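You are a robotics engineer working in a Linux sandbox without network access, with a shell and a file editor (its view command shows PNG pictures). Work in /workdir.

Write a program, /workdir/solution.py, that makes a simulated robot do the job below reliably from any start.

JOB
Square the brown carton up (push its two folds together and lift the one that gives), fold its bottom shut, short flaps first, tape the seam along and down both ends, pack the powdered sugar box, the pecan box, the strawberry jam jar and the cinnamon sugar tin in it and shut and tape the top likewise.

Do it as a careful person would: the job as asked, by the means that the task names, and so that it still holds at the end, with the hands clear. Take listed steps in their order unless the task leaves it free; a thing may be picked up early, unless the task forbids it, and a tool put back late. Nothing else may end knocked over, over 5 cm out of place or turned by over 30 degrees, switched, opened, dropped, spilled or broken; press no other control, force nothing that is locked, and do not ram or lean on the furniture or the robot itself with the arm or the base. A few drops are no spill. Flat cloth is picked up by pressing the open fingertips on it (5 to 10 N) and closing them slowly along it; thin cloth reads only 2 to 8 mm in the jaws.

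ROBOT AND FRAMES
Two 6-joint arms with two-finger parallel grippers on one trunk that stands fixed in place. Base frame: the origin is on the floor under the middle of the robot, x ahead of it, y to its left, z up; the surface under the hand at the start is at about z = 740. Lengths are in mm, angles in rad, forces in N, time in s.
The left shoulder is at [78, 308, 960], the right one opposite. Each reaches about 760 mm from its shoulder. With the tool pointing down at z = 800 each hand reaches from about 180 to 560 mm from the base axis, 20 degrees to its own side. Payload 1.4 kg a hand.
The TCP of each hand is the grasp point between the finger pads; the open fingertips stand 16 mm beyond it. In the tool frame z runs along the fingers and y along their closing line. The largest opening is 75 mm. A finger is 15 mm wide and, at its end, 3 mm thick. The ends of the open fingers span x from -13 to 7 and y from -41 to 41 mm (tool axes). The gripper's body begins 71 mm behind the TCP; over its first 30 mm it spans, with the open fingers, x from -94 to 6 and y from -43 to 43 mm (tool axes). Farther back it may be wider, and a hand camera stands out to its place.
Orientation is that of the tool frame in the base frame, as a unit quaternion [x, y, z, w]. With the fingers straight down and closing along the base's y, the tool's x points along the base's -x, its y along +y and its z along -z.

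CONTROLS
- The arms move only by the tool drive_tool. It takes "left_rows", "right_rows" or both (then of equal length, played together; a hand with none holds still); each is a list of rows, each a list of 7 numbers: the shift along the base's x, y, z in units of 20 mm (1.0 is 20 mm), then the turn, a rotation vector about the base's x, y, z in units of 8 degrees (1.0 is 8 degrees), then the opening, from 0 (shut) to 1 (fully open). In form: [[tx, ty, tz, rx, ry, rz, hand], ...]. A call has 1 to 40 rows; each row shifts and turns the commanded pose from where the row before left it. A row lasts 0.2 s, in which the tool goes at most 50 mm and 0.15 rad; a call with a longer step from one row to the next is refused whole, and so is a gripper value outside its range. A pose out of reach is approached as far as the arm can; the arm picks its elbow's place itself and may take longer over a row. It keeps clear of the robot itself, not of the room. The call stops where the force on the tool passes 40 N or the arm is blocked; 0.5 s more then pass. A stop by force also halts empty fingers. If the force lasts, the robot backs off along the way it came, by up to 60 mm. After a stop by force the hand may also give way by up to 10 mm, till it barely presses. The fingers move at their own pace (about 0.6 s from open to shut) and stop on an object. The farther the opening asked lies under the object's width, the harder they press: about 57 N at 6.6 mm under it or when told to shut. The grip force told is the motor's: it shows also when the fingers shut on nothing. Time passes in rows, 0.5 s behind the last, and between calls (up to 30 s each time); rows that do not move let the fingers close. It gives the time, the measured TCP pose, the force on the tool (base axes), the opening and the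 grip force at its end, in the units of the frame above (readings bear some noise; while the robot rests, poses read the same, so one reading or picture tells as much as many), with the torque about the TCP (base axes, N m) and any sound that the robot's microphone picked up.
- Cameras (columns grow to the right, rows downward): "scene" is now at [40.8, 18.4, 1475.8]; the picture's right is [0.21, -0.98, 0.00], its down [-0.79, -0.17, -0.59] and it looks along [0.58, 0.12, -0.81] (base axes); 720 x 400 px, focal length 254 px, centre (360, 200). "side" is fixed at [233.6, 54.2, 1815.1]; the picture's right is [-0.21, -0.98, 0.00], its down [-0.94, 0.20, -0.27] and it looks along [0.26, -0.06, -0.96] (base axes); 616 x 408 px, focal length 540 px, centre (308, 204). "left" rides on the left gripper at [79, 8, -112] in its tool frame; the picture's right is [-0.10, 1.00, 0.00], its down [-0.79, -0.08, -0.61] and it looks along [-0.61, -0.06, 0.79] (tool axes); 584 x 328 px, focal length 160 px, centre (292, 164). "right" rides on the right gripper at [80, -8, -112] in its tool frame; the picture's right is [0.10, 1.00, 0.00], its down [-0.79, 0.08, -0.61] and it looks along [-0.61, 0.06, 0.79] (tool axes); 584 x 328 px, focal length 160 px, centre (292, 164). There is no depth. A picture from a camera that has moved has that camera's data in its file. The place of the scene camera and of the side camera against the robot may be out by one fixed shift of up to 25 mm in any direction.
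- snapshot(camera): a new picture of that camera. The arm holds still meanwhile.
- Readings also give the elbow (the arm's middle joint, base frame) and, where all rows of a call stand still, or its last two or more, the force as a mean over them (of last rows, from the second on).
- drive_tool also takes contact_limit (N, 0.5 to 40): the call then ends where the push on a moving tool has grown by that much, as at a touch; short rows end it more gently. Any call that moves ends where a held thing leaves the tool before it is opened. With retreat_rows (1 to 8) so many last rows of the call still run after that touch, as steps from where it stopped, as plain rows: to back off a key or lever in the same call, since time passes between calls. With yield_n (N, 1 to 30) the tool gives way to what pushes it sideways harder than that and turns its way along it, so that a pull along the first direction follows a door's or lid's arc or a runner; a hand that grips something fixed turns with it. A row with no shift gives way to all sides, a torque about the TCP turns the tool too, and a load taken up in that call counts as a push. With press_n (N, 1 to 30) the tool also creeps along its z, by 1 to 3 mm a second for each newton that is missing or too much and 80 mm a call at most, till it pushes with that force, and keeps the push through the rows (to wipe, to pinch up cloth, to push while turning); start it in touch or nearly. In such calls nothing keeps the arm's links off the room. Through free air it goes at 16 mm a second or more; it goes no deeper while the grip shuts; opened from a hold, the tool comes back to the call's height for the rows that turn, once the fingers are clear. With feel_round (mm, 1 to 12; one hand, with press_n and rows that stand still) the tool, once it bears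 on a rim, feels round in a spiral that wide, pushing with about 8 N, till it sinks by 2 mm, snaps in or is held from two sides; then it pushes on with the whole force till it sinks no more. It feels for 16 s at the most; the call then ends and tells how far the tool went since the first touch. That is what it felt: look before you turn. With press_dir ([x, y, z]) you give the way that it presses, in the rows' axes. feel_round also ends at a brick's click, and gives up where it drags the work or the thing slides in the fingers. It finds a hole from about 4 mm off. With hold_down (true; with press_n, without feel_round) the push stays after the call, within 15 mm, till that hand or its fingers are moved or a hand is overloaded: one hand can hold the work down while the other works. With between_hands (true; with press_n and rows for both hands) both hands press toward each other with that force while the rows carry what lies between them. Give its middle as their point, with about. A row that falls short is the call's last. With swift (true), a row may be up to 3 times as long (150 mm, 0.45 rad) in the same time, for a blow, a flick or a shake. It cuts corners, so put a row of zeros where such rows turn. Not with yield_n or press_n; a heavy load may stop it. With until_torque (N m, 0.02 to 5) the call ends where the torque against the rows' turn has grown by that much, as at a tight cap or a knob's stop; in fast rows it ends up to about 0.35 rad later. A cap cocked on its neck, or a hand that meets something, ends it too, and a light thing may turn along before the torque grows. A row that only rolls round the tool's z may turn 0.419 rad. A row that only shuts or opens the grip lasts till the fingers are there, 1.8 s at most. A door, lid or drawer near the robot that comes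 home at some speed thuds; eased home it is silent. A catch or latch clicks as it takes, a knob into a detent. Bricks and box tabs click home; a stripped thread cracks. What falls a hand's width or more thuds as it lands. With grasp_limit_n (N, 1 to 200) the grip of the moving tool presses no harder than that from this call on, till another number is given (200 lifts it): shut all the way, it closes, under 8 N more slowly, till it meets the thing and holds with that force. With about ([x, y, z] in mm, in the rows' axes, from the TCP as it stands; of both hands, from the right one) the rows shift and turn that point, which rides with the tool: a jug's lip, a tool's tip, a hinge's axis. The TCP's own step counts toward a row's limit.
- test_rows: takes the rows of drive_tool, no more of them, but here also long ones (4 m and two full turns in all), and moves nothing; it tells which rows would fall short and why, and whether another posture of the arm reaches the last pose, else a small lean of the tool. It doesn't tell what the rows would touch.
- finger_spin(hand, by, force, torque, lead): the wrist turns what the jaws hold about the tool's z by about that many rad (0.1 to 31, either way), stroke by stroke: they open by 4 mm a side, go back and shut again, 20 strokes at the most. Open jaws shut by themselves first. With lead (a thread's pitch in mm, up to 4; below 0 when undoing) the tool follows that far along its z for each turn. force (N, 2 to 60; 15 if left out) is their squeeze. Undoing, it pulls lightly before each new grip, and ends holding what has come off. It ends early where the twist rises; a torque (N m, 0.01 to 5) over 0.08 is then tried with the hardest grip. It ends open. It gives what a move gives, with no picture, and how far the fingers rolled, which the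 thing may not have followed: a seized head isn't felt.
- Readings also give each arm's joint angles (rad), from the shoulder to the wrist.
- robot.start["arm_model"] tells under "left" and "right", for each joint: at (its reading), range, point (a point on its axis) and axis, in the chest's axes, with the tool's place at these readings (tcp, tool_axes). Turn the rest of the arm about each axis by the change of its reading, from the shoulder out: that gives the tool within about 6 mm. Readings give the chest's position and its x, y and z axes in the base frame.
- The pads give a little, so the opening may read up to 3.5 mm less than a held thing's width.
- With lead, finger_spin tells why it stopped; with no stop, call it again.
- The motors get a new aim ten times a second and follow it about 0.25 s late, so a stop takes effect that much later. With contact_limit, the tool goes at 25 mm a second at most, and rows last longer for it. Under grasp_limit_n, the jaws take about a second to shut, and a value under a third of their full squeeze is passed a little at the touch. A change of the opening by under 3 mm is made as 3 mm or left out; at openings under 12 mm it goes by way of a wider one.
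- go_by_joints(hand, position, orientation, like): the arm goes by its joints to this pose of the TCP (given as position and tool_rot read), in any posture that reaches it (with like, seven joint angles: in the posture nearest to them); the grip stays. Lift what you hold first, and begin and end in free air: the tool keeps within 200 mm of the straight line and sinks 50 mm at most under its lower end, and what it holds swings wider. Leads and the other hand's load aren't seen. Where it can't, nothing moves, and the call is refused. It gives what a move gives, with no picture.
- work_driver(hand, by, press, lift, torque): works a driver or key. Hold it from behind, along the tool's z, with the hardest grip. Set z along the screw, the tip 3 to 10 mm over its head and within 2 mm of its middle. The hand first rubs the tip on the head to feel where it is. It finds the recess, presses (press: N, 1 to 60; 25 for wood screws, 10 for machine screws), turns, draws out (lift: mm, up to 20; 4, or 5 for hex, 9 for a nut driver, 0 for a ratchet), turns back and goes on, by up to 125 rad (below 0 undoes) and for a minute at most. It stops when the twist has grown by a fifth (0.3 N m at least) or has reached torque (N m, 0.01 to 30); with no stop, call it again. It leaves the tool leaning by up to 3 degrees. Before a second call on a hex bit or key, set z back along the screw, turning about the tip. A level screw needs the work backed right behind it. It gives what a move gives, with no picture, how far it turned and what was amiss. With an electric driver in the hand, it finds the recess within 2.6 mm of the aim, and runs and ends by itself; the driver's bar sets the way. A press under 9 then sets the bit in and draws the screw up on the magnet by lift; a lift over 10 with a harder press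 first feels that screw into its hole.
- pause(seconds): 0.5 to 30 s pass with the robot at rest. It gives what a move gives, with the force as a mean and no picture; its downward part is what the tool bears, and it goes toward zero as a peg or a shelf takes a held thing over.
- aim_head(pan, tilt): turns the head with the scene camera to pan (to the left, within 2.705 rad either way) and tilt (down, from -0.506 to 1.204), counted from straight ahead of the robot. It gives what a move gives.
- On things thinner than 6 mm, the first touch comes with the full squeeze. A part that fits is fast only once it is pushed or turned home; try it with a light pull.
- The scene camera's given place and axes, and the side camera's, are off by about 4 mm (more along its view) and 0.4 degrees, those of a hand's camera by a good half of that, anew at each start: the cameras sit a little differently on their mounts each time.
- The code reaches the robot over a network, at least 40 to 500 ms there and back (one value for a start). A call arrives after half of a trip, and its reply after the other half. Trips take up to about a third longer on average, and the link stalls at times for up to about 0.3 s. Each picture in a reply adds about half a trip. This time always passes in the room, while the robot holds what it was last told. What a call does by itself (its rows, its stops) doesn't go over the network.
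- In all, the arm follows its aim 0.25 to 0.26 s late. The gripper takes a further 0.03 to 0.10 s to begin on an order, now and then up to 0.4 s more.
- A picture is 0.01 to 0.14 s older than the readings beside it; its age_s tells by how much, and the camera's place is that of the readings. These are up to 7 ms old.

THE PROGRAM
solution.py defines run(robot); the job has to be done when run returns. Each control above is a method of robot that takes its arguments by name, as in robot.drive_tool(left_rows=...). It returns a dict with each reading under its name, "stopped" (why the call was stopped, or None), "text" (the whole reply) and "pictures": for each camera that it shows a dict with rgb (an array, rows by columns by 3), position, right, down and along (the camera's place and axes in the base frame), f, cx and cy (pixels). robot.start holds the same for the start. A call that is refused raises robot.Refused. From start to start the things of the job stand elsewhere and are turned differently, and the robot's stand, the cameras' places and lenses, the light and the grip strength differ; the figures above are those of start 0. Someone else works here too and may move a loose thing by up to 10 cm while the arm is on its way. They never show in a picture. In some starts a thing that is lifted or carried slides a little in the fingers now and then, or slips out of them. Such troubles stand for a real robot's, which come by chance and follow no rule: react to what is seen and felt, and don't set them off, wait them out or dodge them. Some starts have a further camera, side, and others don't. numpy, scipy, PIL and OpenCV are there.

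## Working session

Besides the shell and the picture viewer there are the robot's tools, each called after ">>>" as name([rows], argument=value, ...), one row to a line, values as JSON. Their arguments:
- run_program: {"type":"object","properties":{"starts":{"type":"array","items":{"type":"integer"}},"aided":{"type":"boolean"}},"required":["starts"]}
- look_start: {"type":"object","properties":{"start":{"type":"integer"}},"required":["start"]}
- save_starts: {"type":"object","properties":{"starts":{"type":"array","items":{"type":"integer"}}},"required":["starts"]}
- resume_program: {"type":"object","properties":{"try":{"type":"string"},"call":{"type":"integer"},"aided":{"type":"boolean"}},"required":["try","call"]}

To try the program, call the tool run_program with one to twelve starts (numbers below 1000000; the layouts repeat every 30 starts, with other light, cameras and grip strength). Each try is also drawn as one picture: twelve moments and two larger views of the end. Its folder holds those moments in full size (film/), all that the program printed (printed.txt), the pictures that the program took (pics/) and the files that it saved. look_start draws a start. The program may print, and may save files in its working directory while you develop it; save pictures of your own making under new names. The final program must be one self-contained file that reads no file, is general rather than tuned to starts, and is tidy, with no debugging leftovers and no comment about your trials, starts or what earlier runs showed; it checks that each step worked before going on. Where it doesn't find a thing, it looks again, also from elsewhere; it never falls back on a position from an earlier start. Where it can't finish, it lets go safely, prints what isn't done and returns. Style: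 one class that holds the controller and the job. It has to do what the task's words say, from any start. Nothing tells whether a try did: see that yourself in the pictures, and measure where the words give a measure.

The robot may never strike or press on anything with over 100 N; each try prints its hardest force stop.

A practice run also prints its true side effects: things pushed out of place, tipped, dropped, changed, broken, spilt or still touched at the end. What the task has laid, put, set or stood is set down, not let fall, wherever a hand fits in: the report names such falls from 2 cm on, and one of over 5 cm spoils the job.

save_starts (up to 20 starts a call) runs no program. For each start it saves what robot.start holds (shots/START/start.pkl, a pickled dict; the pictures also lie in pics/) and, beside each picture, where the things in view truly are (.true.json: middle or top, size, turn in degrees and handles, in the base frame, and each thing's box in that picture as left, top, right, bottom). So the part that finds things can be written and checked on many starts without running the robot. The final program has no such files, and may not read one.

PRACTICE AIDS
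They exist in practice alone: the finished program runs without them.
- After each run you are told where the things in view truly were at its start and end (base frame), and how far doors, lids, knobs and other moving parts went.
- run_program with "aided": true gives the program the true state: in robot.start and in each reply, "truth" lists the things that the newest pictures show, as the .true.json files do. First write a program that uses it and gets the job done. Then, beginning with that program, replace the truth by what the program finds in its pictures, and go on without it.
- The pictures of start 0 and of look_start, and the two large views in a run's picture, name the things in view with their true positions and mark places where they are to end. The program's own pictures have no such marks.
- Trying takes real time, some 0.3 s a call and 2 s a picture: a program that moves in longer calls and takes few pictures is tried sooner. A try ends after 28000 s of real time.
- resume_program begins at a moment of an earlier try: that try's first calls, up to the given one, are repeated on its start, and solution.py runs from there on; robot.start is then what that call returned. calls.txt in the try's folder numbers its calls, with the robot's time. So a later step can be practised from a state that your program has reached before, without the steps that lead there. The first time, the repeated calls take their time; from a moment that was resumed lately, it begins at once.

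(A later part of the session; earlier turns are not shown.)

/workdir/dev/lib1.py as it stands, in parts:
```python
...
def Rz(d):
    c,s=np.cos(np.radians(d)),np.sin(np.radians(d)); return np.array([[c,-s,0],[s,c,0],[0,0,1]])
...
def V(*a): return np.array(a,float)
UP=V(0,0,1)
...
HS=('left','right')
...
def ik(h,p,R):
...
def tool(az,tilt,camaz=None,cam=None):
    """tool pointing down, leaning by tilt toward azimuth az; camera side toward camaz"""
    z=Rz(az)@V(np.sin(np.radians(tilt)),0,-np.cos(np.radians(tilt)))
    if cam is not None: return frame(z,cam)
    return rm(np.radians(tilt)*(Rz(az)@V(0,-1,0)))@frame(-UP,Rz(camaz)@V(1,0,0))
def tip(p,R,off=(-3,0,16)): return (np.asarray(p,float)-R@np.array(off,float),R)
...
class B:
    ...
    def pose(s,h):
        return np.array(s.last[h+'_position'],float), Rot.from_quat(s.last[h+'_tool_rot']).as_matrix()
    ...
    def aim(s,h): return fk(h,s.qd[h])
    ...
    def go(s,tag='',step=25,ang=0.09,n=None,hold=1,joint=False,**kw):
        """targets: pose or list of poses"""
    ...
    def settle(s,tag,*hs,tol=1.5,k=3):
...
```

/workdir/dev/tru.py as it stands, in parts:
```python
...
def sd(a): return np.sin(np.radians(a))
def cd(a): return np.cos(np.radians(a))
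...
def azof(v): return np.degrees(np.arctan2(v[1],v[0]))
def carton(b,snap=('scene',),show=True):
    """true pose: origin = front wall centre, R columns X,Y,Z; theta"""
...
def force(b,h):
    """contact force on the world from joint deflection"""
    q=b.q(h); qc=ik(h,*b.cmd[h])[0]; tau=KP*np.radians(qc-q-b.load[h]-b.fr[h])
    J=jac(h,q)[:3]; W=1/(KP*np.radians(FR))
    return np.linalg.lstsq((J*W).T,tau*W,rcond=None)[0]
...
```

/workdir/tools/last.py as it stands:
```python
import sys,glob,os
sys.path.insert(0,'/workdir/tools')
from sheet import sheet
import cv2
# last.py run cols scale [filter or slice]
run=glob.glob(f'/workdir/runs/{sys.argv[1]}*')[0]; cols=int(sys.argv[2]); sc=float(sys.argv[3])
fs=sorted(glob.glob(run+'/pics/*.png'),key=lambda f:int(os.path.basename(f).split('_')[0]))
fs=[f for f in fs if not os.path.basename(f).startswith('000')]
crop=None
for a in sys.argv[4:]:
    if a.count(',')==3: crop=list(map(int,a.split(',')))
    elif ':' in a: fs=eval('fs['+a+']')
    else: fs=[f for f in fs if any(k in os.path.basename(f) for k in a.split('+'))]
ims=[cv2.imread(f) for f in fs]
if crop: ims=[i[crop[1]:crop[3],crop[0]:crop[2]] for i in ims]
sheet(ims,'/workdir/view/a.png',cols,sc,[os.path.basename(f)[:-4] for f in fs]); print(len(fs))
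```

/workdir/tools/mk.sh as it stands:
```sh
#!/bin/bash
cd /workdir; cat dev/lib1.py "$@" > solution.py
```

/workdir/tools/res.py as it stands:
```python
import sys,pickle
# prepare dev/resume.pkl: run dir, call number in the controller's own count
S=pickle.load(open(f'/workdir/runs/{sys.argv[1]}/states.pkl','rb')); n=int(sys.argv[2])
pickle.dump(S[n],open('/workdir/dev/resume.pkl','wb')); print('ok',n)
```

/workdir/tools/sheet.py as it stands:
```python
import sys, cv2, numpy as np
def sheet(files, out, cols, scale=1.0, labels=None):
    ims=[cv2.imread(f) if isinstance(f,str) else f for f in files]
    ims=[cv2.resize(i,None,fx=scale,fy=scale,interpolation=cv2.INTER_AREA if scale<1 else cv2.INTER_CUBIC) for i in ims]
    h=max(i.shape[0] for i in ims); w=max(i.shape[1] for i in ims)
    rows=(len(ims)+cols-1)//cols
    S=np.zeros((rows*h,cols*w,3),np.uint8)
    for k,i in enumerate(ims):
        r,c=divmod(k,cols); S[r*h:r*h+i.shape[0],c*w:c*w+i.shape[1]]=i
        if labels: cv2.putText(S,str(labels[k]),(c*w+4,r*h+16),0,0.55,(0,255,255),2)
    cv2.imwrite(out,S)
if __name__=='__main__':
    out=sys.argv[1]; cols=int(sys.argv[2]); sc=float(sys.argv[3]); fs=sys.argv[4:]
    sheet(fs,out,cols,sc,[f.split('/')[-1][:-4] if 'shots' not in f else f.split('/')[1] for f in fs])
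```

```bash
cd /workdir
cat >> dev/tru.py <<'E'
def cloud(w=0):
    P=[]
    for s in (1,-1):
        for z in np.linspace(16,-71,8):
            for u in np.linspace(0,1,5):
                P.append((7+u*(-20-0.93*(16-z)),s*(w/2+3+0.2*(16-z)),z))
        for x in np.linspace(6,-94,6):
            for z in (-75,-90): P.append((x,s*62,z))
            for z in (-105,-135,-166,-200): P.append((-44+(x+44)*0.7,s*35,z))
        for x in np.linspace(6,95,6): P+=[(x,s*(16 if x>60 else 6),-104),(x,s*(16 if x>60 else 6),-130)]
    return np.array(P,float)
def boxdist(Q,lo,hi):
    d=np.maximum(np.array(lo)-Q,Q-np.array(hi)); return np.linalg.norm(np.maximum(d,0),axis=1)+np.minimum(d.max(1),0)
E
cat > /tmp/t.py <<'E'
exec(open('dev/lib1.py').read()+open('dev/tru.py').read())
import itertools
CL=cloud(0)
def ev(h,c,az,zh,taz,tilt,cam,r,yo,amax=135):
    C=Rz(az); s=-1 if h=='left' else 1; R=tool(taz,tilt,camaz=cam); mg=99; cl=99
    for a in (0,45,90,amax):
        t=V(s*(102-r*sd(a)+2*cd(a)),yo,zh+r*cd(a)+2*sd(a)); p,_=tip(V(*c,0)+C@t,R)
        mg=min(mg,ik(h,p,R)[1]); Q=(p+CL@R.T-V(*c,0))@C
        for lo,hi in (((-104,70,740),(104,74,zh+75)),((-104,-74,740),(104,-70,zh+75))):
            cl=min(cl,boxdist(Q,lo,hi).min())
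        far=CL[:,2]<0
        cl=min(cl,boxdist(Q[far],(s*102-2,-74,740),(s*102+2,74,zh)).min()+5)
    return mg,cl
for h in HS:
  for c,az in (((440,-240),-60),((420,-240),-75)):
    for zh in (918,849):
        out=[]
        for taz,tilt,cam,yo in itertools.product(range(-90,131,20),(0,15,30,40),range(0,360,30),(-35,0,35)):
            if tilt==0 and taz!=-90: continue
            mg,cl=ev(h,c,az,zh,taz,tilt,cam,42,yo); out.append((min(mg,cl),round(mg),round(cl),taz,tilt,cam,yo))
        out.sort(reverse=True); print(h,c,az,zh,[o[1:] for o in out[:4]])
E
time python3 /tmp/t.py
```

```text
left (440, -240) -60 918 [(35, 6, -50, 40, 150, -35), (28, 6, -70, 40, 90, 35), (27, 6, -50, 30, 210, -35), (22, 6, -70, 30, 30, 35)]
left (440, -240) -60 849 [(8, 7, -50, 30, 120, 35), (12, 7, -70, 30, 120, -35), (23, 6, -10, 40, 180, 35), (46, 6, -50, 40, 150, -35)]
left (420, -240) -75 918 [(14, 6, -50, 30, 180, 0), (24, 5, -30, 40, 120, 0), (34, 5, -50, 30, 210, -35), (38, 5, -70, 40, 60, 35)]
left (420, -240) -75 849 [(32, 6, -50, 30, 180, 0), (7, 6, -50, 30, 120, 35), (25, 6, -30, 30, 180, 0), (38, 5, -30, 40, 120, 0)]
right (440, -240) -60 918 [(27, 13, -50, 30, 120, 35), (21, 13, -70, 30, 120, -35), (11, 10, -70, 40, 300, -35), (17, 10, -50, 15, 210, -35)]
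right (440, -240) -60 849 [(16, 14, -90, 0, 210, -35), (42, 13, -50, 30, 120, 35), (36, 13, -70, 30, 120, -35), (11, 10, -70, 40, 300, -35)]
right (420, -240) -75 918 [(40, 9, 30, 30, 240, 35), (9, 8, 70, 15, 270, 35), (10, 8, 70, 15, 180, -35), (10, 8, 70, 30, 210, 0)]
right (420, -240) -75 849 [(12, 10, 110, 15, 210, -35), (49, 9, 30, 30, 240, 35), (23, 8, 70, 15, 270, 35), (25, 8, 70, 15, 180, -35)]
real	0m7.019s
user	0m7.111s
sys	0m0.060s
```

```bash
cd /workdir; cat > dev/e14.py <<'E'
def run(robot):
    b=B(robot); b.quiet=True
    O,C,th,c=carton(b); az=azof(C[:,0]); C=Rz(az); c=V(*c[:2],0); zh=918
    RT={'left':tool(az,35,camaz=az+180),'right':tool(30,30,camaz=240)}; yo={'left':0,'right':25}
    def at(h,a,r=45,out=0):
        s=-1 if h=='left' else 1
        return tip(c+C@V(s*(102-r*sd(a)+(4+out)*cd(a)),yo[h],zh+r*cd(a)+(4+out)*sd(a)),RT[h])
    def both(tag,*A,**k): b.go(tag,left=[at('left',a,**k) for a in A],right=[at('right',a,**k) for a in A],step=8)
    def rep(): print('      e',[b.pose(h)[0]-b.aim(h)[0] for h in HS],'F',[force(b,h) for h in HS]); carton(b)
    b.go('pre',left=at('left',0,100,50),right=at('right',0,100,50),gl=0,gr=0,joint=True)
    both('pre',0,out=30); b.settle('s','left','right'); rep()
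    both('a',0); rep()
    for a in (20,45,70,90): both('a',a); rep()
    both('back',70,45,20,0); rep()
    both('a',20,45,70,90,110); rep()
    both('a',125,140); rep()
    both('back',120,100,80,60); rep()
E
tools/mk.sh dev/tru.py dev/e14.py; python3 tools/res.py 038_start0 102
```

```text
ok 102
```

>>> resume_program(try="runs/038_start0", call=102, aided=true)

```text
start 0: the program ran to its end; ended at 238 s after 25 calls; force stops 0; side effects: brunch carton left bottom is still touched; brunch carton back bottom is still touched; brunch carton right bottom is still touched; picture: runs/039_start0/film.png
truly, at the start (base frame, mm): brown carton middle [454.0, -240.0, 742.0], turned -102.0 degrees; powdered sugar box middle [575.0, 171.0, 762.0], turned -152.0 degrees; brown carton inside top [405.0, -230.0, 813.0], turned -102.0 degrees; pecan box middle [491.0, 125.0, 760.0], turned -152.0 degrees; strawberry jam jar middle [622.0, 85.0, 766.0], turned -152.0 degrees; cinnamon sugar tin middle [538.0, 39.0, 764.0], turned -152.0 degrees; brown carton front bottom flap middle [364.0, -221.0, 742.0], turned to 0.0 degrees (shut 90.0, open 0.0); brown carton left bottom flap middle [374.0, -193.0, 748.0], turned to 0.0 degrees (shut 90.0, open 0.0); brown carton back bottom flap middle [335.0, -358.0, 751.0], turned to 0.0 degrees (shut 90.0, open 0.0); brown carton left wall middle [460.0, -211.0, 748.0], turned to 2.0 degrees (shut 90.0, open 0.0); brown carton back wall middle [424.0, -377.0, 751.0], turned to 178.0 degrees (shut 90.0, open 0.0); brown carton left top flap middle [545.0, -229.0, 748.0], turned to 0.0 degrees (shut 90.0, open 0.0); brown carton front top flap middle [543.0, -260.0, 742.0], turned to 0.0 degrees (shut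 90.0, open 0.0); yellow napkin middle [486.0, 499.0, 764.0], its own corners [[453.0, 529.0, 741.0], [474.0, 381.0, 745.0], [515.0, 525.0, 799.0], [494.0, 623.0, 729.0]], 22% lying open; brown carton back top flap middle [514.0, -396.0, 751.0], turned to 0.0 degrees (shut 90.0, open 0.0); red tape gun middle [509.0, -581.0, 769.0], turned 13.0 degrees
truly, at the end (base frame, mm): brown carton middle [340.0, -253.0, 866.0], turned -39.0 degrees; powdered sugar box middle [575.0, 171.0, 762.0], turned -152.0 degrees; brown carton inside top [385.0, -197.0, 916.0], turned -39.0 degrees; pecan box middle [491.0, 125.0, 760.0], turned -152.0 degrees; strawberry jam jar middle [622.0, 85.0, 766.0], turned -152.0 degrees; cinnamon sugar tin middle [538.0, 39.0, 764.0], turned -152.0 degrees; brown carton right bottom flap middle [481.0, -280.0, 950.0], turned to 27.4 degrees (shut 90.0, open 0.0); brown carton left bottom flap middle [332.0, -173.0, 953.0], turned to 11.4 degrees (shut 90.0, open 0.0); brown carton back bottom flap middle [483.0, -199.0, 956.0], turned to -19.1 degrees (shut 90.0, open 0.0); brown carton right wall middle [487.0, -295.0, 866.0], turned to 56.5 degrees (shut 90.0, open 0.0); brown carton left wall middle [330.0, -166.0, 866.0], turned to 56.5 degrees (shut 90.0, open 0.0); brown carton back wall middle [476.0, -208.0, 866.0], turned to 123.5 degrees (shut 90.0, open 0.0); brown carton front bottom flap middle [339.0, -255.0, 958.0], turned to -4.2 degrees (shut 90.0, open 0.0); brown carton right top flap middle [486.0, -295.0, 779.0], turned to 0.2 degrees (shut 90.0, open 0.0); brown carton left top flap middle [330.0, -166.0, 779.0], turned to -0.0 degrees (shut 90.0, open 0.0); brown carton back top flap middle [476.0, -208.0, 775.0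], turned to -0.5 degrees (shut 90.0, open 0.0)
truly, parts that move: brown carton front bottom flap turns from 90 (shut) to 0 (open) degrees: 0 at the start, -4.2 to 0.4 on the way, -4.2 at the end; brown carton left bottom flap turns from 90 (shut) to 0 (open) degrees: 0 at the start, 0 to 12.4 on the way, 11.4 at the end; brown carton back bottom flap turns from 90 (shut) to 0 (open) degrees: 0 at the start, -19.1 to 1.1 on the way, -19.1 at the end; brown carton left wall turns from 90 (shut) to 0 (open) degrees: 2 at the start, 2 to 89.5 on the way, 56.5 at the end; brown carton back wall turns from 90 (shut) to 0 (open) degrees: 178 at the start, 90.5 to 178 on the way, 123.5 at the end; brown carton left top flap turns from 90 (shut) to 0 (open) degrees: 0 at the start, 0 to 0 on the way, -0 at the end; brown carton front top flap turns from 90 (shut) to 0 (open) degrees: 0 at the start, 0 to 0 on the way, 0 at the end; brown carton back top flap turns from 90 (shut) to 0 (open) degrees: 0 at the start, -0.5 to 1.8 on the way, -0.5 at the end
   ~#103 th 82 c [ 440.5 -223.8  866.3] Xaz -62 up [   0. -100.    0.]  res1 
      e [array([ 0.5, -0.7, -0.2]), array([ 0.2, -0.2,  1.6])] F [array([-0.2,  0.2,  0.3]), array([ 0.2, -0. , -0.6])]
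   ~#109 th 82 c [ 440.5 -223.8  866.3] Xaz -62 up [   0. -100.    0.]  res1 
      e [array([-1.8,  3. ,  2.7]), array([ 3.3, -4.4,  1.8])] F [array([ 0.7, -1. , -1.2]), array([-0.4,  0.8, -0.3])]
   ~#111 th 83 c [ 437.1 -217.9  866.3] Xaz -62 up [  -0. -100.    0.] lB=3 rB=3 res1 
      e [array([-6. ,  9.6, -1.5]), array([  6.5, -10. ,   3.3])] F [array([ 1. , -1.8, -1. ]), array([-1. ,  1.8, -0.1])]
   ~#113 th 82 c [ 427.  -226.5  866.3] Xaz -54 up [  -0. -100.    0.] lB=8 rB=9 res1 
      e [array([-10. ,  19.1,  -2.1]), array([ 14. , -17.2,  10.2])] F [array([ 2.1, -3.8, -2. ]), array([-1.6,  3.2, -0.8])]
   ~#115 th 77 c [ 426.1 -232.   866.3] Xaz -51 up [  -0. -100.    0.] lB=11 rB=18 res1 
      e [array([-12.4,  19. ,   0.3]), array([ 22.9, -21.9,  22.8])] F [array([ 2.9, -4.4, -2.6]), array([-1.5,  4.1, -3.5])]
   ~#117 th 69 c [ 423.  -242.   866.3] Xaz -43 up [  -0. -100.    0.] bB=-7 fB=-2 lB=12 rB=25 res1 
      e [array([-13. ,  19. ,   5.3]), array([ 29.6, -21.1,  34.9])] F [array([ 3.4, -5.1, -4.1]), array([-0.5,  4.1, -6.1])]
   ~#119 th 67 c [ 425.3 -246.2  866.4] Xaz -39 up [  -0. -100.   -0.] bB=-10 fB=-2 lB=12 rB=28 bT=2 res1 
      e [array([ -3.1,  -0.7, -10.6]), array([ 0.1, -0.9,  7.6])] F [array([0.2, 0.8, 2.4]), array([ 0.9,  0.2, -2.6])]
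   ~#121 th 69 c [ 414.6 -241.   866.3] Xaz -42 up [  -0. -100.    0.] bB=-2 rB=12 res1 
      e [array([ 1. ,  0. , 49.1]), array([ 26.7, -17.8,  39.7])] F [array([  4.1,  -5.9, -10.2]), array([ 1.8,  3.4, -8.9])]
   ~#123 th 60 c [ 417.8 -242.7  866.3] Xaz -38 up [   0. -100.    0.] bB=-17 fB=-3 lB=10 rB=33 res1 
      e [array([ 10.8, -11.1,  66. ]), array([ 32.3, -14.3,  41.8])] F [array([  4. ,  -6. , -12.4]), array([ 1.2,  2.7, -8.5])]
   ~#125 th 59 c [ 418.  -241.4  866.3] Xaz -38 up [   0. -100.   -0.] bB=-19 fB=-3 lB=10 rB=35 res1 
      e [array([-1.2,  4.1,  9.3]), array([  7.5, -10.5,   5. ])] F [array([ 1.4, -2.3, -2.6]), array([-1.1,  2. , -0.4])]
   ~#127 th 56 c [ 408.1 -230.5  866.3] Xaz -39 up [   0. -100.    0.] bB=-19 fB=-4 lB=11 rB=27 res1
```

```bash
cd /workdir; python3 tools/last.py 039 3 1.6 2:8 330,120,590,320
```

```text
6
```

View /workdir/view/a.png

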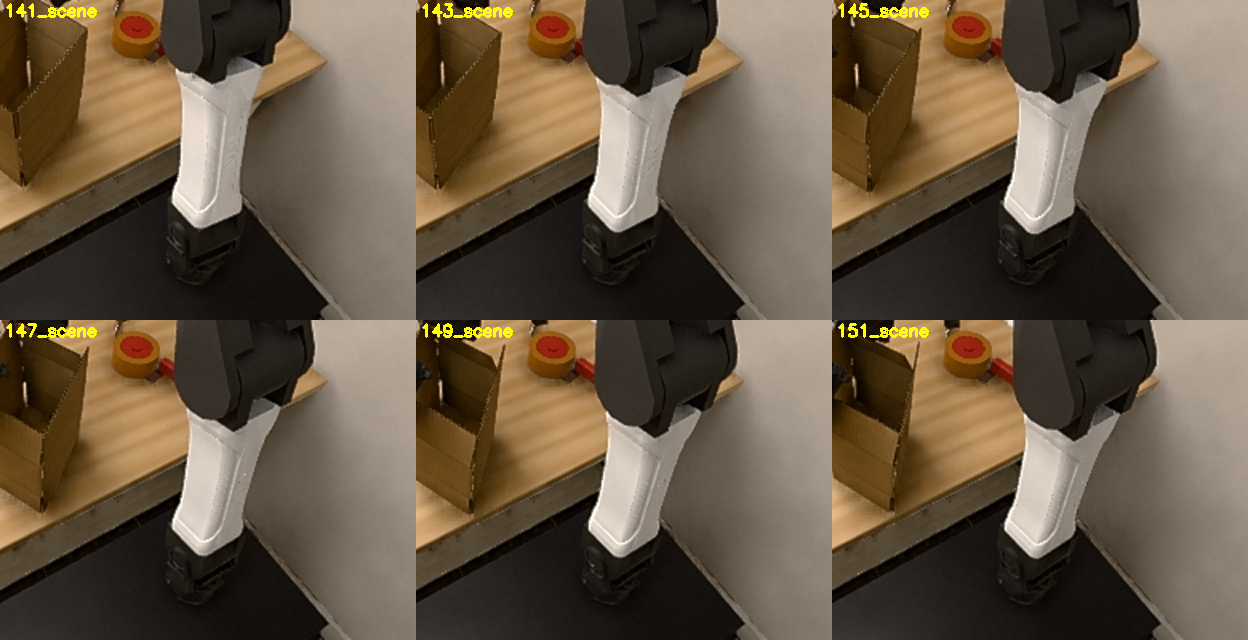

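```bash
cd /workdir; python3 tools/last.py 039 3 1.7 2:8 220,50,450,280
```

```text
6
```

View /workdir/view/a.png

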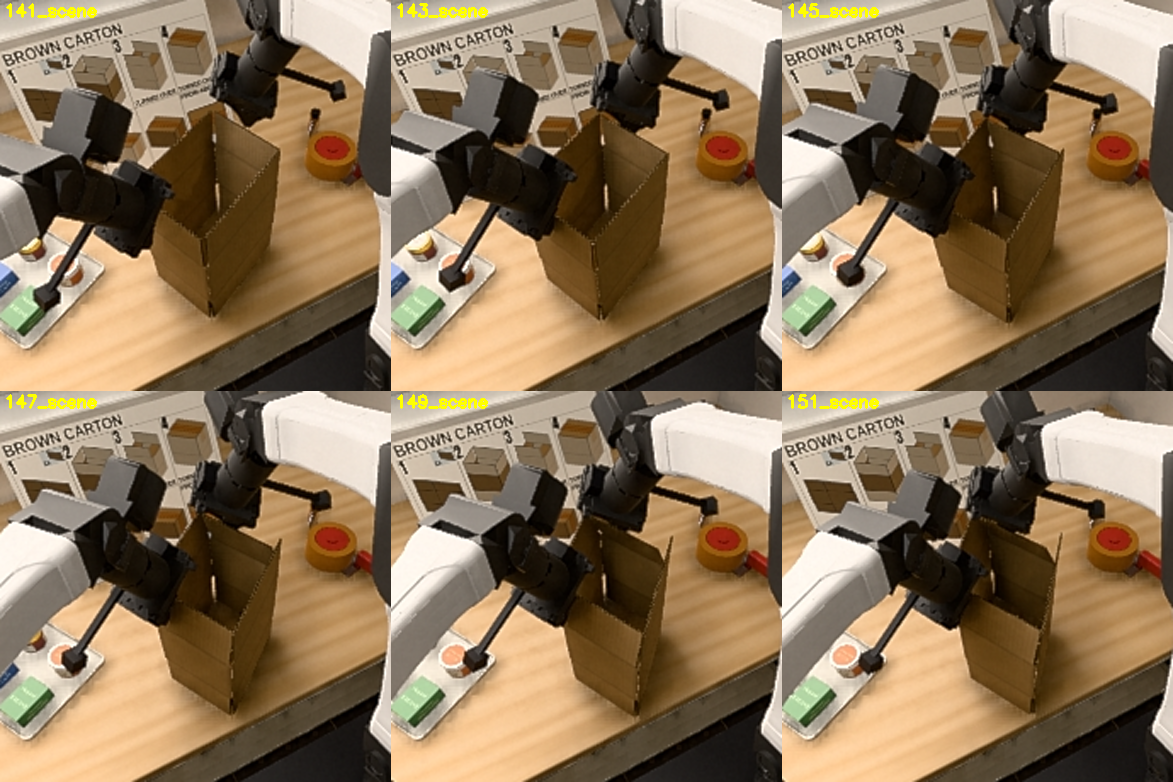

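```bash
cd /workdir
cat > dev/e14.py <<'E'
def run(robot):
    b=B(robot); b.quiet=True
    O,C,th,c=carton(b); az=azof(C[:,0]); C=Rz(az); c=V(*c[:2],0); zh=918; X=C[:,0]
    def rep(): print('      e',b.pose('left')[0]-b.aim('left')[0],'F',force(b,'left')); carton(b)
    def edge(a,up=0,tilt=88):
        return tip(c+C@V(-102+71*sd(a),0,zh+71*cd(a)+up),tool(az,tilt,camaz=az+180),(7,0,-10))
    def face(a,tilt,r=45):
        return tip(c+C@V(-102+r*sd(a),0,zh+r*cd(a)),tool(az,tilt,camaz=az+180),(7,0,16))
    b.go('pre',left=edge(0,40),gl=0.6,joint=True); b.go('pre',left=edge(0,12)); b.settle('s','left')
    b.go('dn',left=edge(0),step=5); rep()
    b.go('pr',fl=-UP*8,n=4); rep()
    for a in (15,30,45,60): b.go('a',left=edge(a),step=6,fl=-UP*(8 if a<40 else 5)+X*(2 if a<40 else 0)); rep()
    b.go('a',left=face(90,70,60),step=6,fl=-UP*3); rep()
    b.go('a',left=face(50,70,70),step=6,fl=(0,0,0)); rep()
    b.go('a',left=face(25,70,90),step=6); rep()
    b.go('a',left=[face(45,50,50),face(90,40),face(115,35)],step=6,fl=-UP*3); rep()
    b.go('a',left=face(140,35),step=6,fl=-UP*5); rep()
    b.go('a',left=[face(110,35),face(80,35),face(50,35)],step=6,fl=(0,0,0)); rep()
E
tools/mk.sh dev/tru.py dev/e14.py; python3 tools/res.py 038_start0 102
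```

```text
ok 102
```

>>> resume_program(try="runs/038_start0", call=102, aided=true)

```text
start 0: the program ran to its end; ended at 245 s after 30 calls; force stops 0; side effects: none; picture: runs/040_start0/film.png
truly, at the start (base frame, mm): brown carton middle [454.0, -240.0, 742.0], turned -102.0 degrees; powdered sugar box middle [575.0, 171.0, 762.0], turned -152.0 degrees; brown carton inside top [405.0, -230.0, 813.0], turned -102.0 degrees; pecan box middle [491.0, 125.0, 760.0], turned -152.0 degrees; strawberry jam jar middle [622.0, 85.0, 766.0], turned -152.0 degrees; cinnamon sugar tin middle [538.0, 39.0, 764.0], turned -152.0 degrees; brown carton front bottom flap middle [364.0, -221.0, 742.0], turned to 0.0 degrees (shut 90.0, open 0.0); brown carton left bottom flap middle [374.0, -193.0, 748.0], turned to 0.0 degrees (shut 90.0, open 0.0); brown carton back bottom flap middle [335.0, -358.0, 751.0], turned to 0.0 degrees (shut 90.0, open 0.0); brown carton left wall middle [460.0, -211.0, 748.0], turned to 2.0 degrees (shut 90.0, open 0.0); brown carton back wall middle [424.0, -377.0, 751.0], turned to 178.0 degrees (shut 90.0, open 0.0); brown carton left top flap middle [545.0, -229.0, 748.0], turned to 0.0 degrees (shut 90.0, open 0.0); brown carton front top flap middle [543.0, -260.0, 742.0], turned to 0.0 degrees (shut 90.0, open 0.0); yellow napkin middle [486.0, 499.0, 764.0], its own corners [[453.0, 529.0, 741.0], [474.0, 381.0, 745.0], [515.0, 525.0, 799.0], [494.0, 623.0, 729.0]], 22% lying open; brown carton back top flap middle [514.0, -396.0, 751.0], turned to 0.0 degrees (shut 90.0, open 0.0); red tape gun middle [509.0, -581.0, 769.0], turned 13.0 degrees
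truly, at the end (base frame, mm): brown carton middle [363.0, -237.0, 866.0], turned -51.0 degrees; powdered sugar box middle [575.0, 171.0, 762.0], turned -152.0 degrees; brown carton inside top [419.0, -193.0, 916.0], turned -51.0 degrees; pecan box middle [491.0, 125.0, 760.0], turned -152.0 degrees; strawberry jam jar middle [622.0, 85.0, 766.0], turned -152.0 degrees; cinnamon sugar tin middle [538.0, 39.0, 764.0], turned -152.0 degrees; brown carton left bottom flap middle [364.0, -125.0, 954.0], turned to -0.9 degrees (shut 90.0, open 0.0); brown carton left wall middle [364.0, -126.0, 866.0], turned to 77.5 degrees (shut 90.0, open 0.0); brown carton front bottom flap middle [362.0, -238.0, 958.0], turned to -1.2 degrees (shut 90.0, open 0.0); brown carton back bottom flap middle [492.0, -173.0, 958.0], turned to -1.3 degrees (shut 90.0, open 0.0); brown carton back wall middle [491.0, -174.0, 866.0], turned to 102.5 degrees (shut 90.0, open 0.0); brown carton right bottom flap middle [490.0, -285.0, 954.0], turned to -0.0 degrees (shut 90.0, open 0.0); brown carton left top flap middle [364.0, -126.0, 779.0], turned to -0.0 degrees (shut 90.0, open 0.0); brown carton right wall middle [490.0, -285.0, 866.0], turned to 77.5 degrees (shut 90.0, open 0.0); brown carton front top flap middle [363.0, -237.0, 775.0], turned to 0.9 degrees (shut 90.0, open 0.0); brown carton back top flap middle [491.0, -174.0, 775.0], turned to 1.2 degrees (shut 90.0, open 0.0)
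truly, parts that move: brown carton front bottom flap turns from 90 (shut) to 0 (open) degrees: 0 at the start, -3 to 0.4 on the way, -1.2 at the end; brown carton left bottom flap turns from 90 (shut) to 0 (open) degrees: 0 at the start, -0.9 to 11.7 on the way, -0.9 at the end; brown carton back bottom flap turns from 90 (shut) to 0 (open) degrees: 0 at the start, -1.4 to 1.7 on the way, -1.3 at the end; brown carton left wall turns from 90 (shut) to 0 (open) degrees: 2 at the start, 2 to 82.4 on the way, 77.5 at the end; brown carton back wall turns from 90 (shut) to 0 (open) degrees: 178 at the start, 97.6 to 178 on the way, 102.5 at the end; brown carton left top flap turns from 90 (shut) to 0 (open) degrees: 0 at the start, 0 to 0 on the way, -0 at the end; brown carton front top flap turns from 90 (shut) to 0 (open) degrees: 0 at the start, 0 to 1.3 on the way, 0.9 at the end; brown carton back top flap turns from 90 (shut) to 0 (open) degrees: 0 at the start, -0.9 to 1.3 on the way, 1.2 at the end
   ~#103 th 82 c [ 440.5 -223.8  866.3] Xaz -62 up [   0. -100.    0.]  res1 
      e [ 2.7 -0.9  9.8] F [-0.3 -0.  -0.5]
   ~#110 th 82 c [ 410.  -223.3  866.3] Xaz -47 up [  -0. -100.   -0.]  res0 
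#111 pr l t220 p [ 399.4 -143.9 1005.6] e [ 0.2 -0.2  0.7] dq [0. 0. 0. 0. 0. 0.] F [0.2 0.6 0.4] w 44.7 stopped in row 5 (left hand): the arm was blocked (hand on something outside); the commanded pose is now the measured one
      e [ 0.2 -0.2  0.7] F [ 3.1 -3.3 -0. ]
   ~#112 th 82 c [ 410.6 -223.   866.4] Xaz -47 up [  -0. -100.   -0.]  res1 
      e [-3.7 -0.8  7.6] F [ 2.9 -4.2 -8.2]
   ~#114 th 76 c [ 414.  -229.3  866.3] Xaz -47 up [  -0. -100.   -0.] bB=2 res0 
      e [-3.6 -1.4 14.2] F [ 3.8 -5.4 -8.6]
   ~#116 th 69 c [ 418.5 -237.5  866.3] Xaz -47 up [  -0. -100.    0.] bB=2 res0 
      e [-4.  -2.3 28.4] F [ 5.  -6.4 -7.1]
   ~#118 th 63 c [ 422.  -244.9  866.3] Xaz -48 up [  -0. -100.    0.] bB=2 lB=5 res1 
      e [-4.2 -5.1 43.3] F [ 5.8 -7.4 -8.1]
   ~#120 th 63 c [ 425.2 -249.7  866.3] Xaz -48 up [  -0. -100.    0.] fB=-3 lB=12 res0 
#121 a l t230 p [ 427.2 -191.8 1007.1] e [0.4 0.1 0.1] dq [0. 0. 0. 0. 0. 0.] F [-0.5 -0.7  0.9] w 44.7 stopped in row 8 (left hand): the arm was blocked (hand on something outside); the commanded pose is now the measured one
      e [0.4 0.1 0.1] F [ 4.7 -5.6 -1.4]
   ~#122 th 74 c [ 438.5 -258.1  868.6] Xaz -43 up [   2. -100.   -1.]  res1 
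      e [ 2.8 -7.2 34.5] F [ 1.1 -1.4 -3.4]
   ~#124 th 76 c [ 435.6 -253.6  873.3] Xaz -42 up [   7. -100.   -2.]  res0 
      e [-6.  -0.8  0.2] F [ 1.7 -1.1 -0.1]
   ~#126 th 77 c [ 440.2 -254.   866.3] Xaz -41 up [  -0. -100.   -0.]  res0 
      e [-11.9   1.1  17.7] F [ 3.3 -2.6 -7.8]
   ~#128 th 78 c [ 434.2 -209.   871.2] Xaz -48 up [   5. -100.   -1.]  res0 
      e [-7.4 -2.1 32.9] F [  4.1  -4.6 -13. ]
   ~#130 th 78 c [ 431.9 -205.2  874.2] Xaz -48 up [   9. -100.   -2.]  res1 
      e [-9.6  4.8 -8.8] F [ 1.6 -1.1  1.1]
   ~#132 th 78 c [ 427.  -205.5  866.3] Xaz -51 up [  -0. -100.   -0.]  res0
```

```bash
cd /workdir; python3 tools/last.py 040 4 1.3 1:5 220,50,450,280; tail -32 runs/040_start0/calls.txt | head -10
```

```text
4
101 209.2 s drive_tool
102 209.3 s snapshot
103 209.4 s snapshot
104 211.5 s drive_tool
105 212.8 s drive_tool
106 214.0 s drive_tool
107 215.2 s drive_tool
108 216.4 s drive_tool
109 217.8 s drive_tool
110 217.9 s snapshot
```

View /workdir/view/a.png

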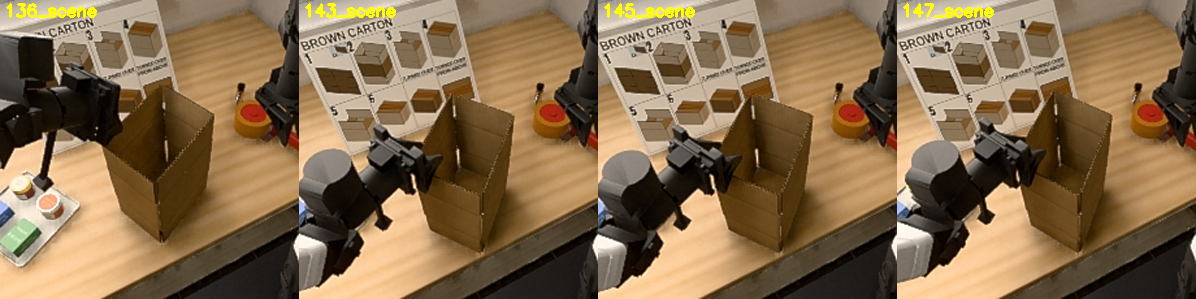

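```bash
cd /workdir
cat > dev/e14.py <<'E'
def run(robot):
    b=B(robot); b.quiet=True
    O,C,th,c=carton(b); az=azof(C[:,0]); C=Rz(az); c=V(*c[:2],0); zh=918; X=C[:,0]
    P=lambda *x: c+C@V(*x)
    def rep(): print('      e',b.pose('right')[0]-b.aim('right')[0],'F',force(b,'right')); carton(b)
    RL=tool(az,60,camaz=az+180); pin=P(-55,-72,979)
    b.go('up',left=(b.aim('left')[0]+UP*50,None),gl=0.7)
    def face(a,lean,r=48,out=0):
        return tip(P(102-r*sd(a)+(2+out)*cd(a),0,zh+r*cd(a)+(2+out)*sd(a)),tool(az,lean,camaz=az+180),(7,0,16))
    seq=[(0,15),(20,15),(45,15),(70,15),(90,15),(115,15),(135,15)]
    print([round(ik('right',*face(*s))[1]) for s in seq], ik('right',*face(0,25,100,30)))
    b.go('pre',left=(pin+UP*100,RL),right=face(0,30,130,30),gr=1,joint=True)
    b.go('pre',left=(pin+UP*40,RL),right=face(0,20,48,30)); b.settle('s','left','right'); rep()
    b.go('dn',left=(pin,RL),step=8); b.go('g',gl=0,n=4); rep()
    for s in seq[:5]: b.go('a',right=face(*s),step=6); rep()
    b.go('a',right=[face(60,15),face(30,15),face(0,20,48,25)],step=8); rep()
    b.go('a',right=[face(*s) for s in seq],step=8); rep()
    b.go('a',fr=-UP*4,n=3); rep()
    b.go('a',right=[face(110,15),face(80,15),face(50,15)],fr=(0,0,0),step=8); rep()
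E
tools/mk.sh dev/tru.py dev/e14.py; python3 tools/res.py 038_start0 102
```

```text
ok 102
```

>>> resume_program(try="runs/038_start0", call=102, aided=true)

```text
start 0: the program ran to its end; ended at 247 s after 29 calls; force stops 0; side effects: brunch carton front bottom is still touched; brunch carton right bottom is still touched; picture: runs/041_start0/film.png
truly, at the start (base frame, mm): brown carton middle [454.0, -240.0, 742.0], turned -102.0 degrees; powdered sugar box middle [575.0, 171.0, 762.0], turned -152.0 degrees; brown carton inside top [405.0, -230.0, 813.0], turned -102.0 degrees; pecan box middle [491.0, 125.0, 760.0], turned -152.0 degrees; strawberry jam jar middle [622.0, 85.0, 766.0], turned -152.0 degrees; cinnamon sugar tin middle [538.0, 39.0, 764.0], turned -152.0 degrees; brown carton front bottom flap middle [364.0, -221.0, 742.0], turned to 0.0 degrees (shut 90.0, open 0.0); brown carton left bottom flap middle [374.0, -193.0, 748.0], turned to 0.0 degrees (shut 90.0, open 0.0); brown carton back bottom flap middle [335.0, -358.0, 751.0], turned to 0.0 degrees (shut 90.0, open 0.0); brown carton left wall middle [460.0, -211.0, 748.0], turned to 2.0 degrees (shut 90.0, open 0.0); brown carton back wall middle [424.0, -377.0, 751.0], turned to 178.0 degrees (shut 90.0, open 0.0); brown carton left top flap middle [545.0, -229.0, 748.0], turned to 0.0 degrees (shut 90.0, open 0.0); brown carton front top flap middle [543.0, -260.0, 742.0], turned to 0.0 degrees (shut 90.0, open 0.0); yellow napkin middle [486.0, 499.0, 764.0], its own corners [[453.0, 529.0, 741.0], [474.0, 381.0, 745.0], [515.0, 525.0, 799.0], [494.0, 623.0, 729.0]], 22% lying open; brown carton back top flap middle [514.0, -396.0, 751.0], turned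 to 0.0 degrees (shut 90.0, open 0.0); red tape gun middle [509.0, -581.0, 769.0], turned 13.0 degrees
truly, at the end (base frame, mm): brown carton middle [379.0, -246.0, 866.0], turned -64.0 degrees; powdered sugar box middle [575.0, 171.0, 762.0], turned -152.0 degrees; brown carton inside top [444.0, -215.0, 916.0], turned -64.0 degrees; pecan box middle [491.0, 125.0, 760.0], turned -152.0 degrees; strawberry jam jar middle [622.0, 85.0, 766.0], turned -152.0 degrees; cinnamon sugar tin middle [538.0, 39.0, 764.0], turned -152.0 degrees; brown carton right bottom flap middle [475.0, -287.0, 953.0], turned to 16.6 degrees (shut 90.0, open 0.0); brown carton front bottom flap middle [378.0, -247.0, 958.0], turned to -2.2 degrees (shut 90.0, open 0.0); brown carton left bottom flap middle [392.0, -112.0, 954.0], turned to 0.0 degrees (shut 90.0, open 0.0); brown carton right wall middle [481.0, -295.0, 867.0], turned to 101.4 degrees (shut 90.0, open 0.0); brown carton back bottom flap middle [494.0, -161.0, 958.0], turned to 0.6 degrees (shut 90.0, open 0.0); brown carton left wall middle [393.0, -112.0, 867.0], turned to 101.4 degrees (shut 90.0, open 0.0); brown carton back wall middle [494.0, -160.0, 867.0], turned to 78.6 degrees (shut 90.0, open 0.0); brown carton right top flap middle [481.0, -295.0, 779.0], turned to 0.2 degrees (shut 90.0, open 0.0); brown carton front top flap middle [380.0, -246.0, 775.0], turned to 0.7 degrees (shut 90.0, open 0.0); brown carton left top flap middle [393.0, -112.0, 779.0], turned to -0.0 degrees (shut 90.0, open 0.0)
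truly, parts that move: brown carton front bottom flap turns from 90 (shut) to 0 (open) degrees: 0 at the start, -2.4 to 0.4 on the way, -2.2 at the end; brown carton left bottom flap turns from 90 (shut) to 0 (open) degrees: 0 at the start, 0 to 0 on the way, 0 at the end; brown carton back bottom flap turns from 90 (shut) to 0 (open) degrees: 0 at the start, 0 to 0.7 on the way, 0.6 at the end; brown carton left wall turns from 90 (shut) to 0 (open) degrees: 2 at the start, 2 to 101.4 on the way, 101.4 at the end; brown carton back wall turns from 90 (shut) to 0 (open) degrees: 178 at the start, 78.6 to 178 on the way, 78.6 at the end; brown carton left top flap turns from 90 (shut) to 0 (open) degrees: 0 at the start, 0 to 0 on the way, -0 at the end; brown carton front top flap turns from 90 (shut) to 0 (open) degrees: 0 at the start, 0 to 1.6 on the way, 0.7 at the end; brown carton back top flap turns from 90 (shut) to 0 (open) degrees: 0 at the start, 0 to 0.2 on the way, 0.2 at the end
   ~#103 th 82 c [ 440.5 -223.8  866.3] Xaz -62 up [   0. -100.    0.]  res1 
[7, 9, 12, 16, 20, 24, 27] (array([ -2. ,  39. ,  38.4,  89.4, -21.5,  57.5]), np.float64(-1.4098800398095932))
   !! unreachable pre right [ 502.6 -340.3 1065.4] [ -0.1  42.   26.3  96.5 -26.2  58.4] -8.545388790543086
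      e [-0.6 -0.1  0.3] F [-0.   0.1 -0.1]
   ~#110 th 82 c [ 440.5 -223.8  866.3] Xaz -62 up [   0. -100.   -0.]  res1 
      e [-1.8 -0.3 -0. ] F [ 0.   0.  -0.1]
   ~#113 th 83 c [ 446.  -223.6  867.5] Xaz -64 up [  -0. -100.    1.] fB=-2 res1 
      e [ 0.6 -2.2  0.6] F [-0.4  0.4 -0.2]
   ~#115 th 89 c [ 443.5 -217.   867.4] Xaz -64 up [   0. -100.    1.] fB=-2 res0 
      e [ 2.5 -4.7  2.8] F [-0.5  0.9 -1. ]
   ~#117 th 93 c [ 441.1 -211.8  867.1] Xaz -64 up [  -0. -100.    1.] fB=-2 rB=6 res1 
      e [  6.3 -11.2  12.1] F [-0.4  2.2 -4. ]
   ~#119 th 94 c [ 440.9 -211.3  867. ] Xaz -64 up [  -0. -100.    1.] fB=-2 rB=14 res1 
      e [  8.6 -14.9  21.7] F [ 0.   2.8 -7.7]
   ~#121 th 97 c [ 439.3 -208.   866.6] Xaz -65 up [   0. -100.    0.] fB=-2 rB=20 res1 
      e [ 12.6 -21.4  22.1] F [-0.3  3.8 -7.6]
   ~#123 th 97 c [ 439.  -207.5  866.3] Xaz -64 up [  -0. -100.    0.] fB=-2 rB=23 res1 
      e [ 1.3  1.6 10.9] F [ 0.2 -0.5 -3.4]
   ~#125 th 89 c [ 444.  -216.   866.3] Xaz -64 up [  -0. -100.   -0.] fB=-2 rB=9 res0 
      e [ 13.7 -20.4  29.2] F [  0.7   3.5 -10.4]
   ~#127 th 94 c [ 441.4 -210.5  866.3] Xaz -64 up [   0. -100.    0.] fB=-2 rB=22 res1 
      e [ 14.8 -22.5  23.1] F [ -0.    4.  -11.4]
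   ~#129 th 94 c [ 441.3 -210.5  866.3] Xaz -65 up [   0. -100.    0.] fB=-2 rB=22 res0 
      e [ 6.9 -9.2 11.3] F [-0.8  1.7 -4. ]
   ~#131 th 101 c [ 436.7 -203.3  866.6] Xaz -64 up [   0. -100.    0.] fB=-2 rB=17 res1
```

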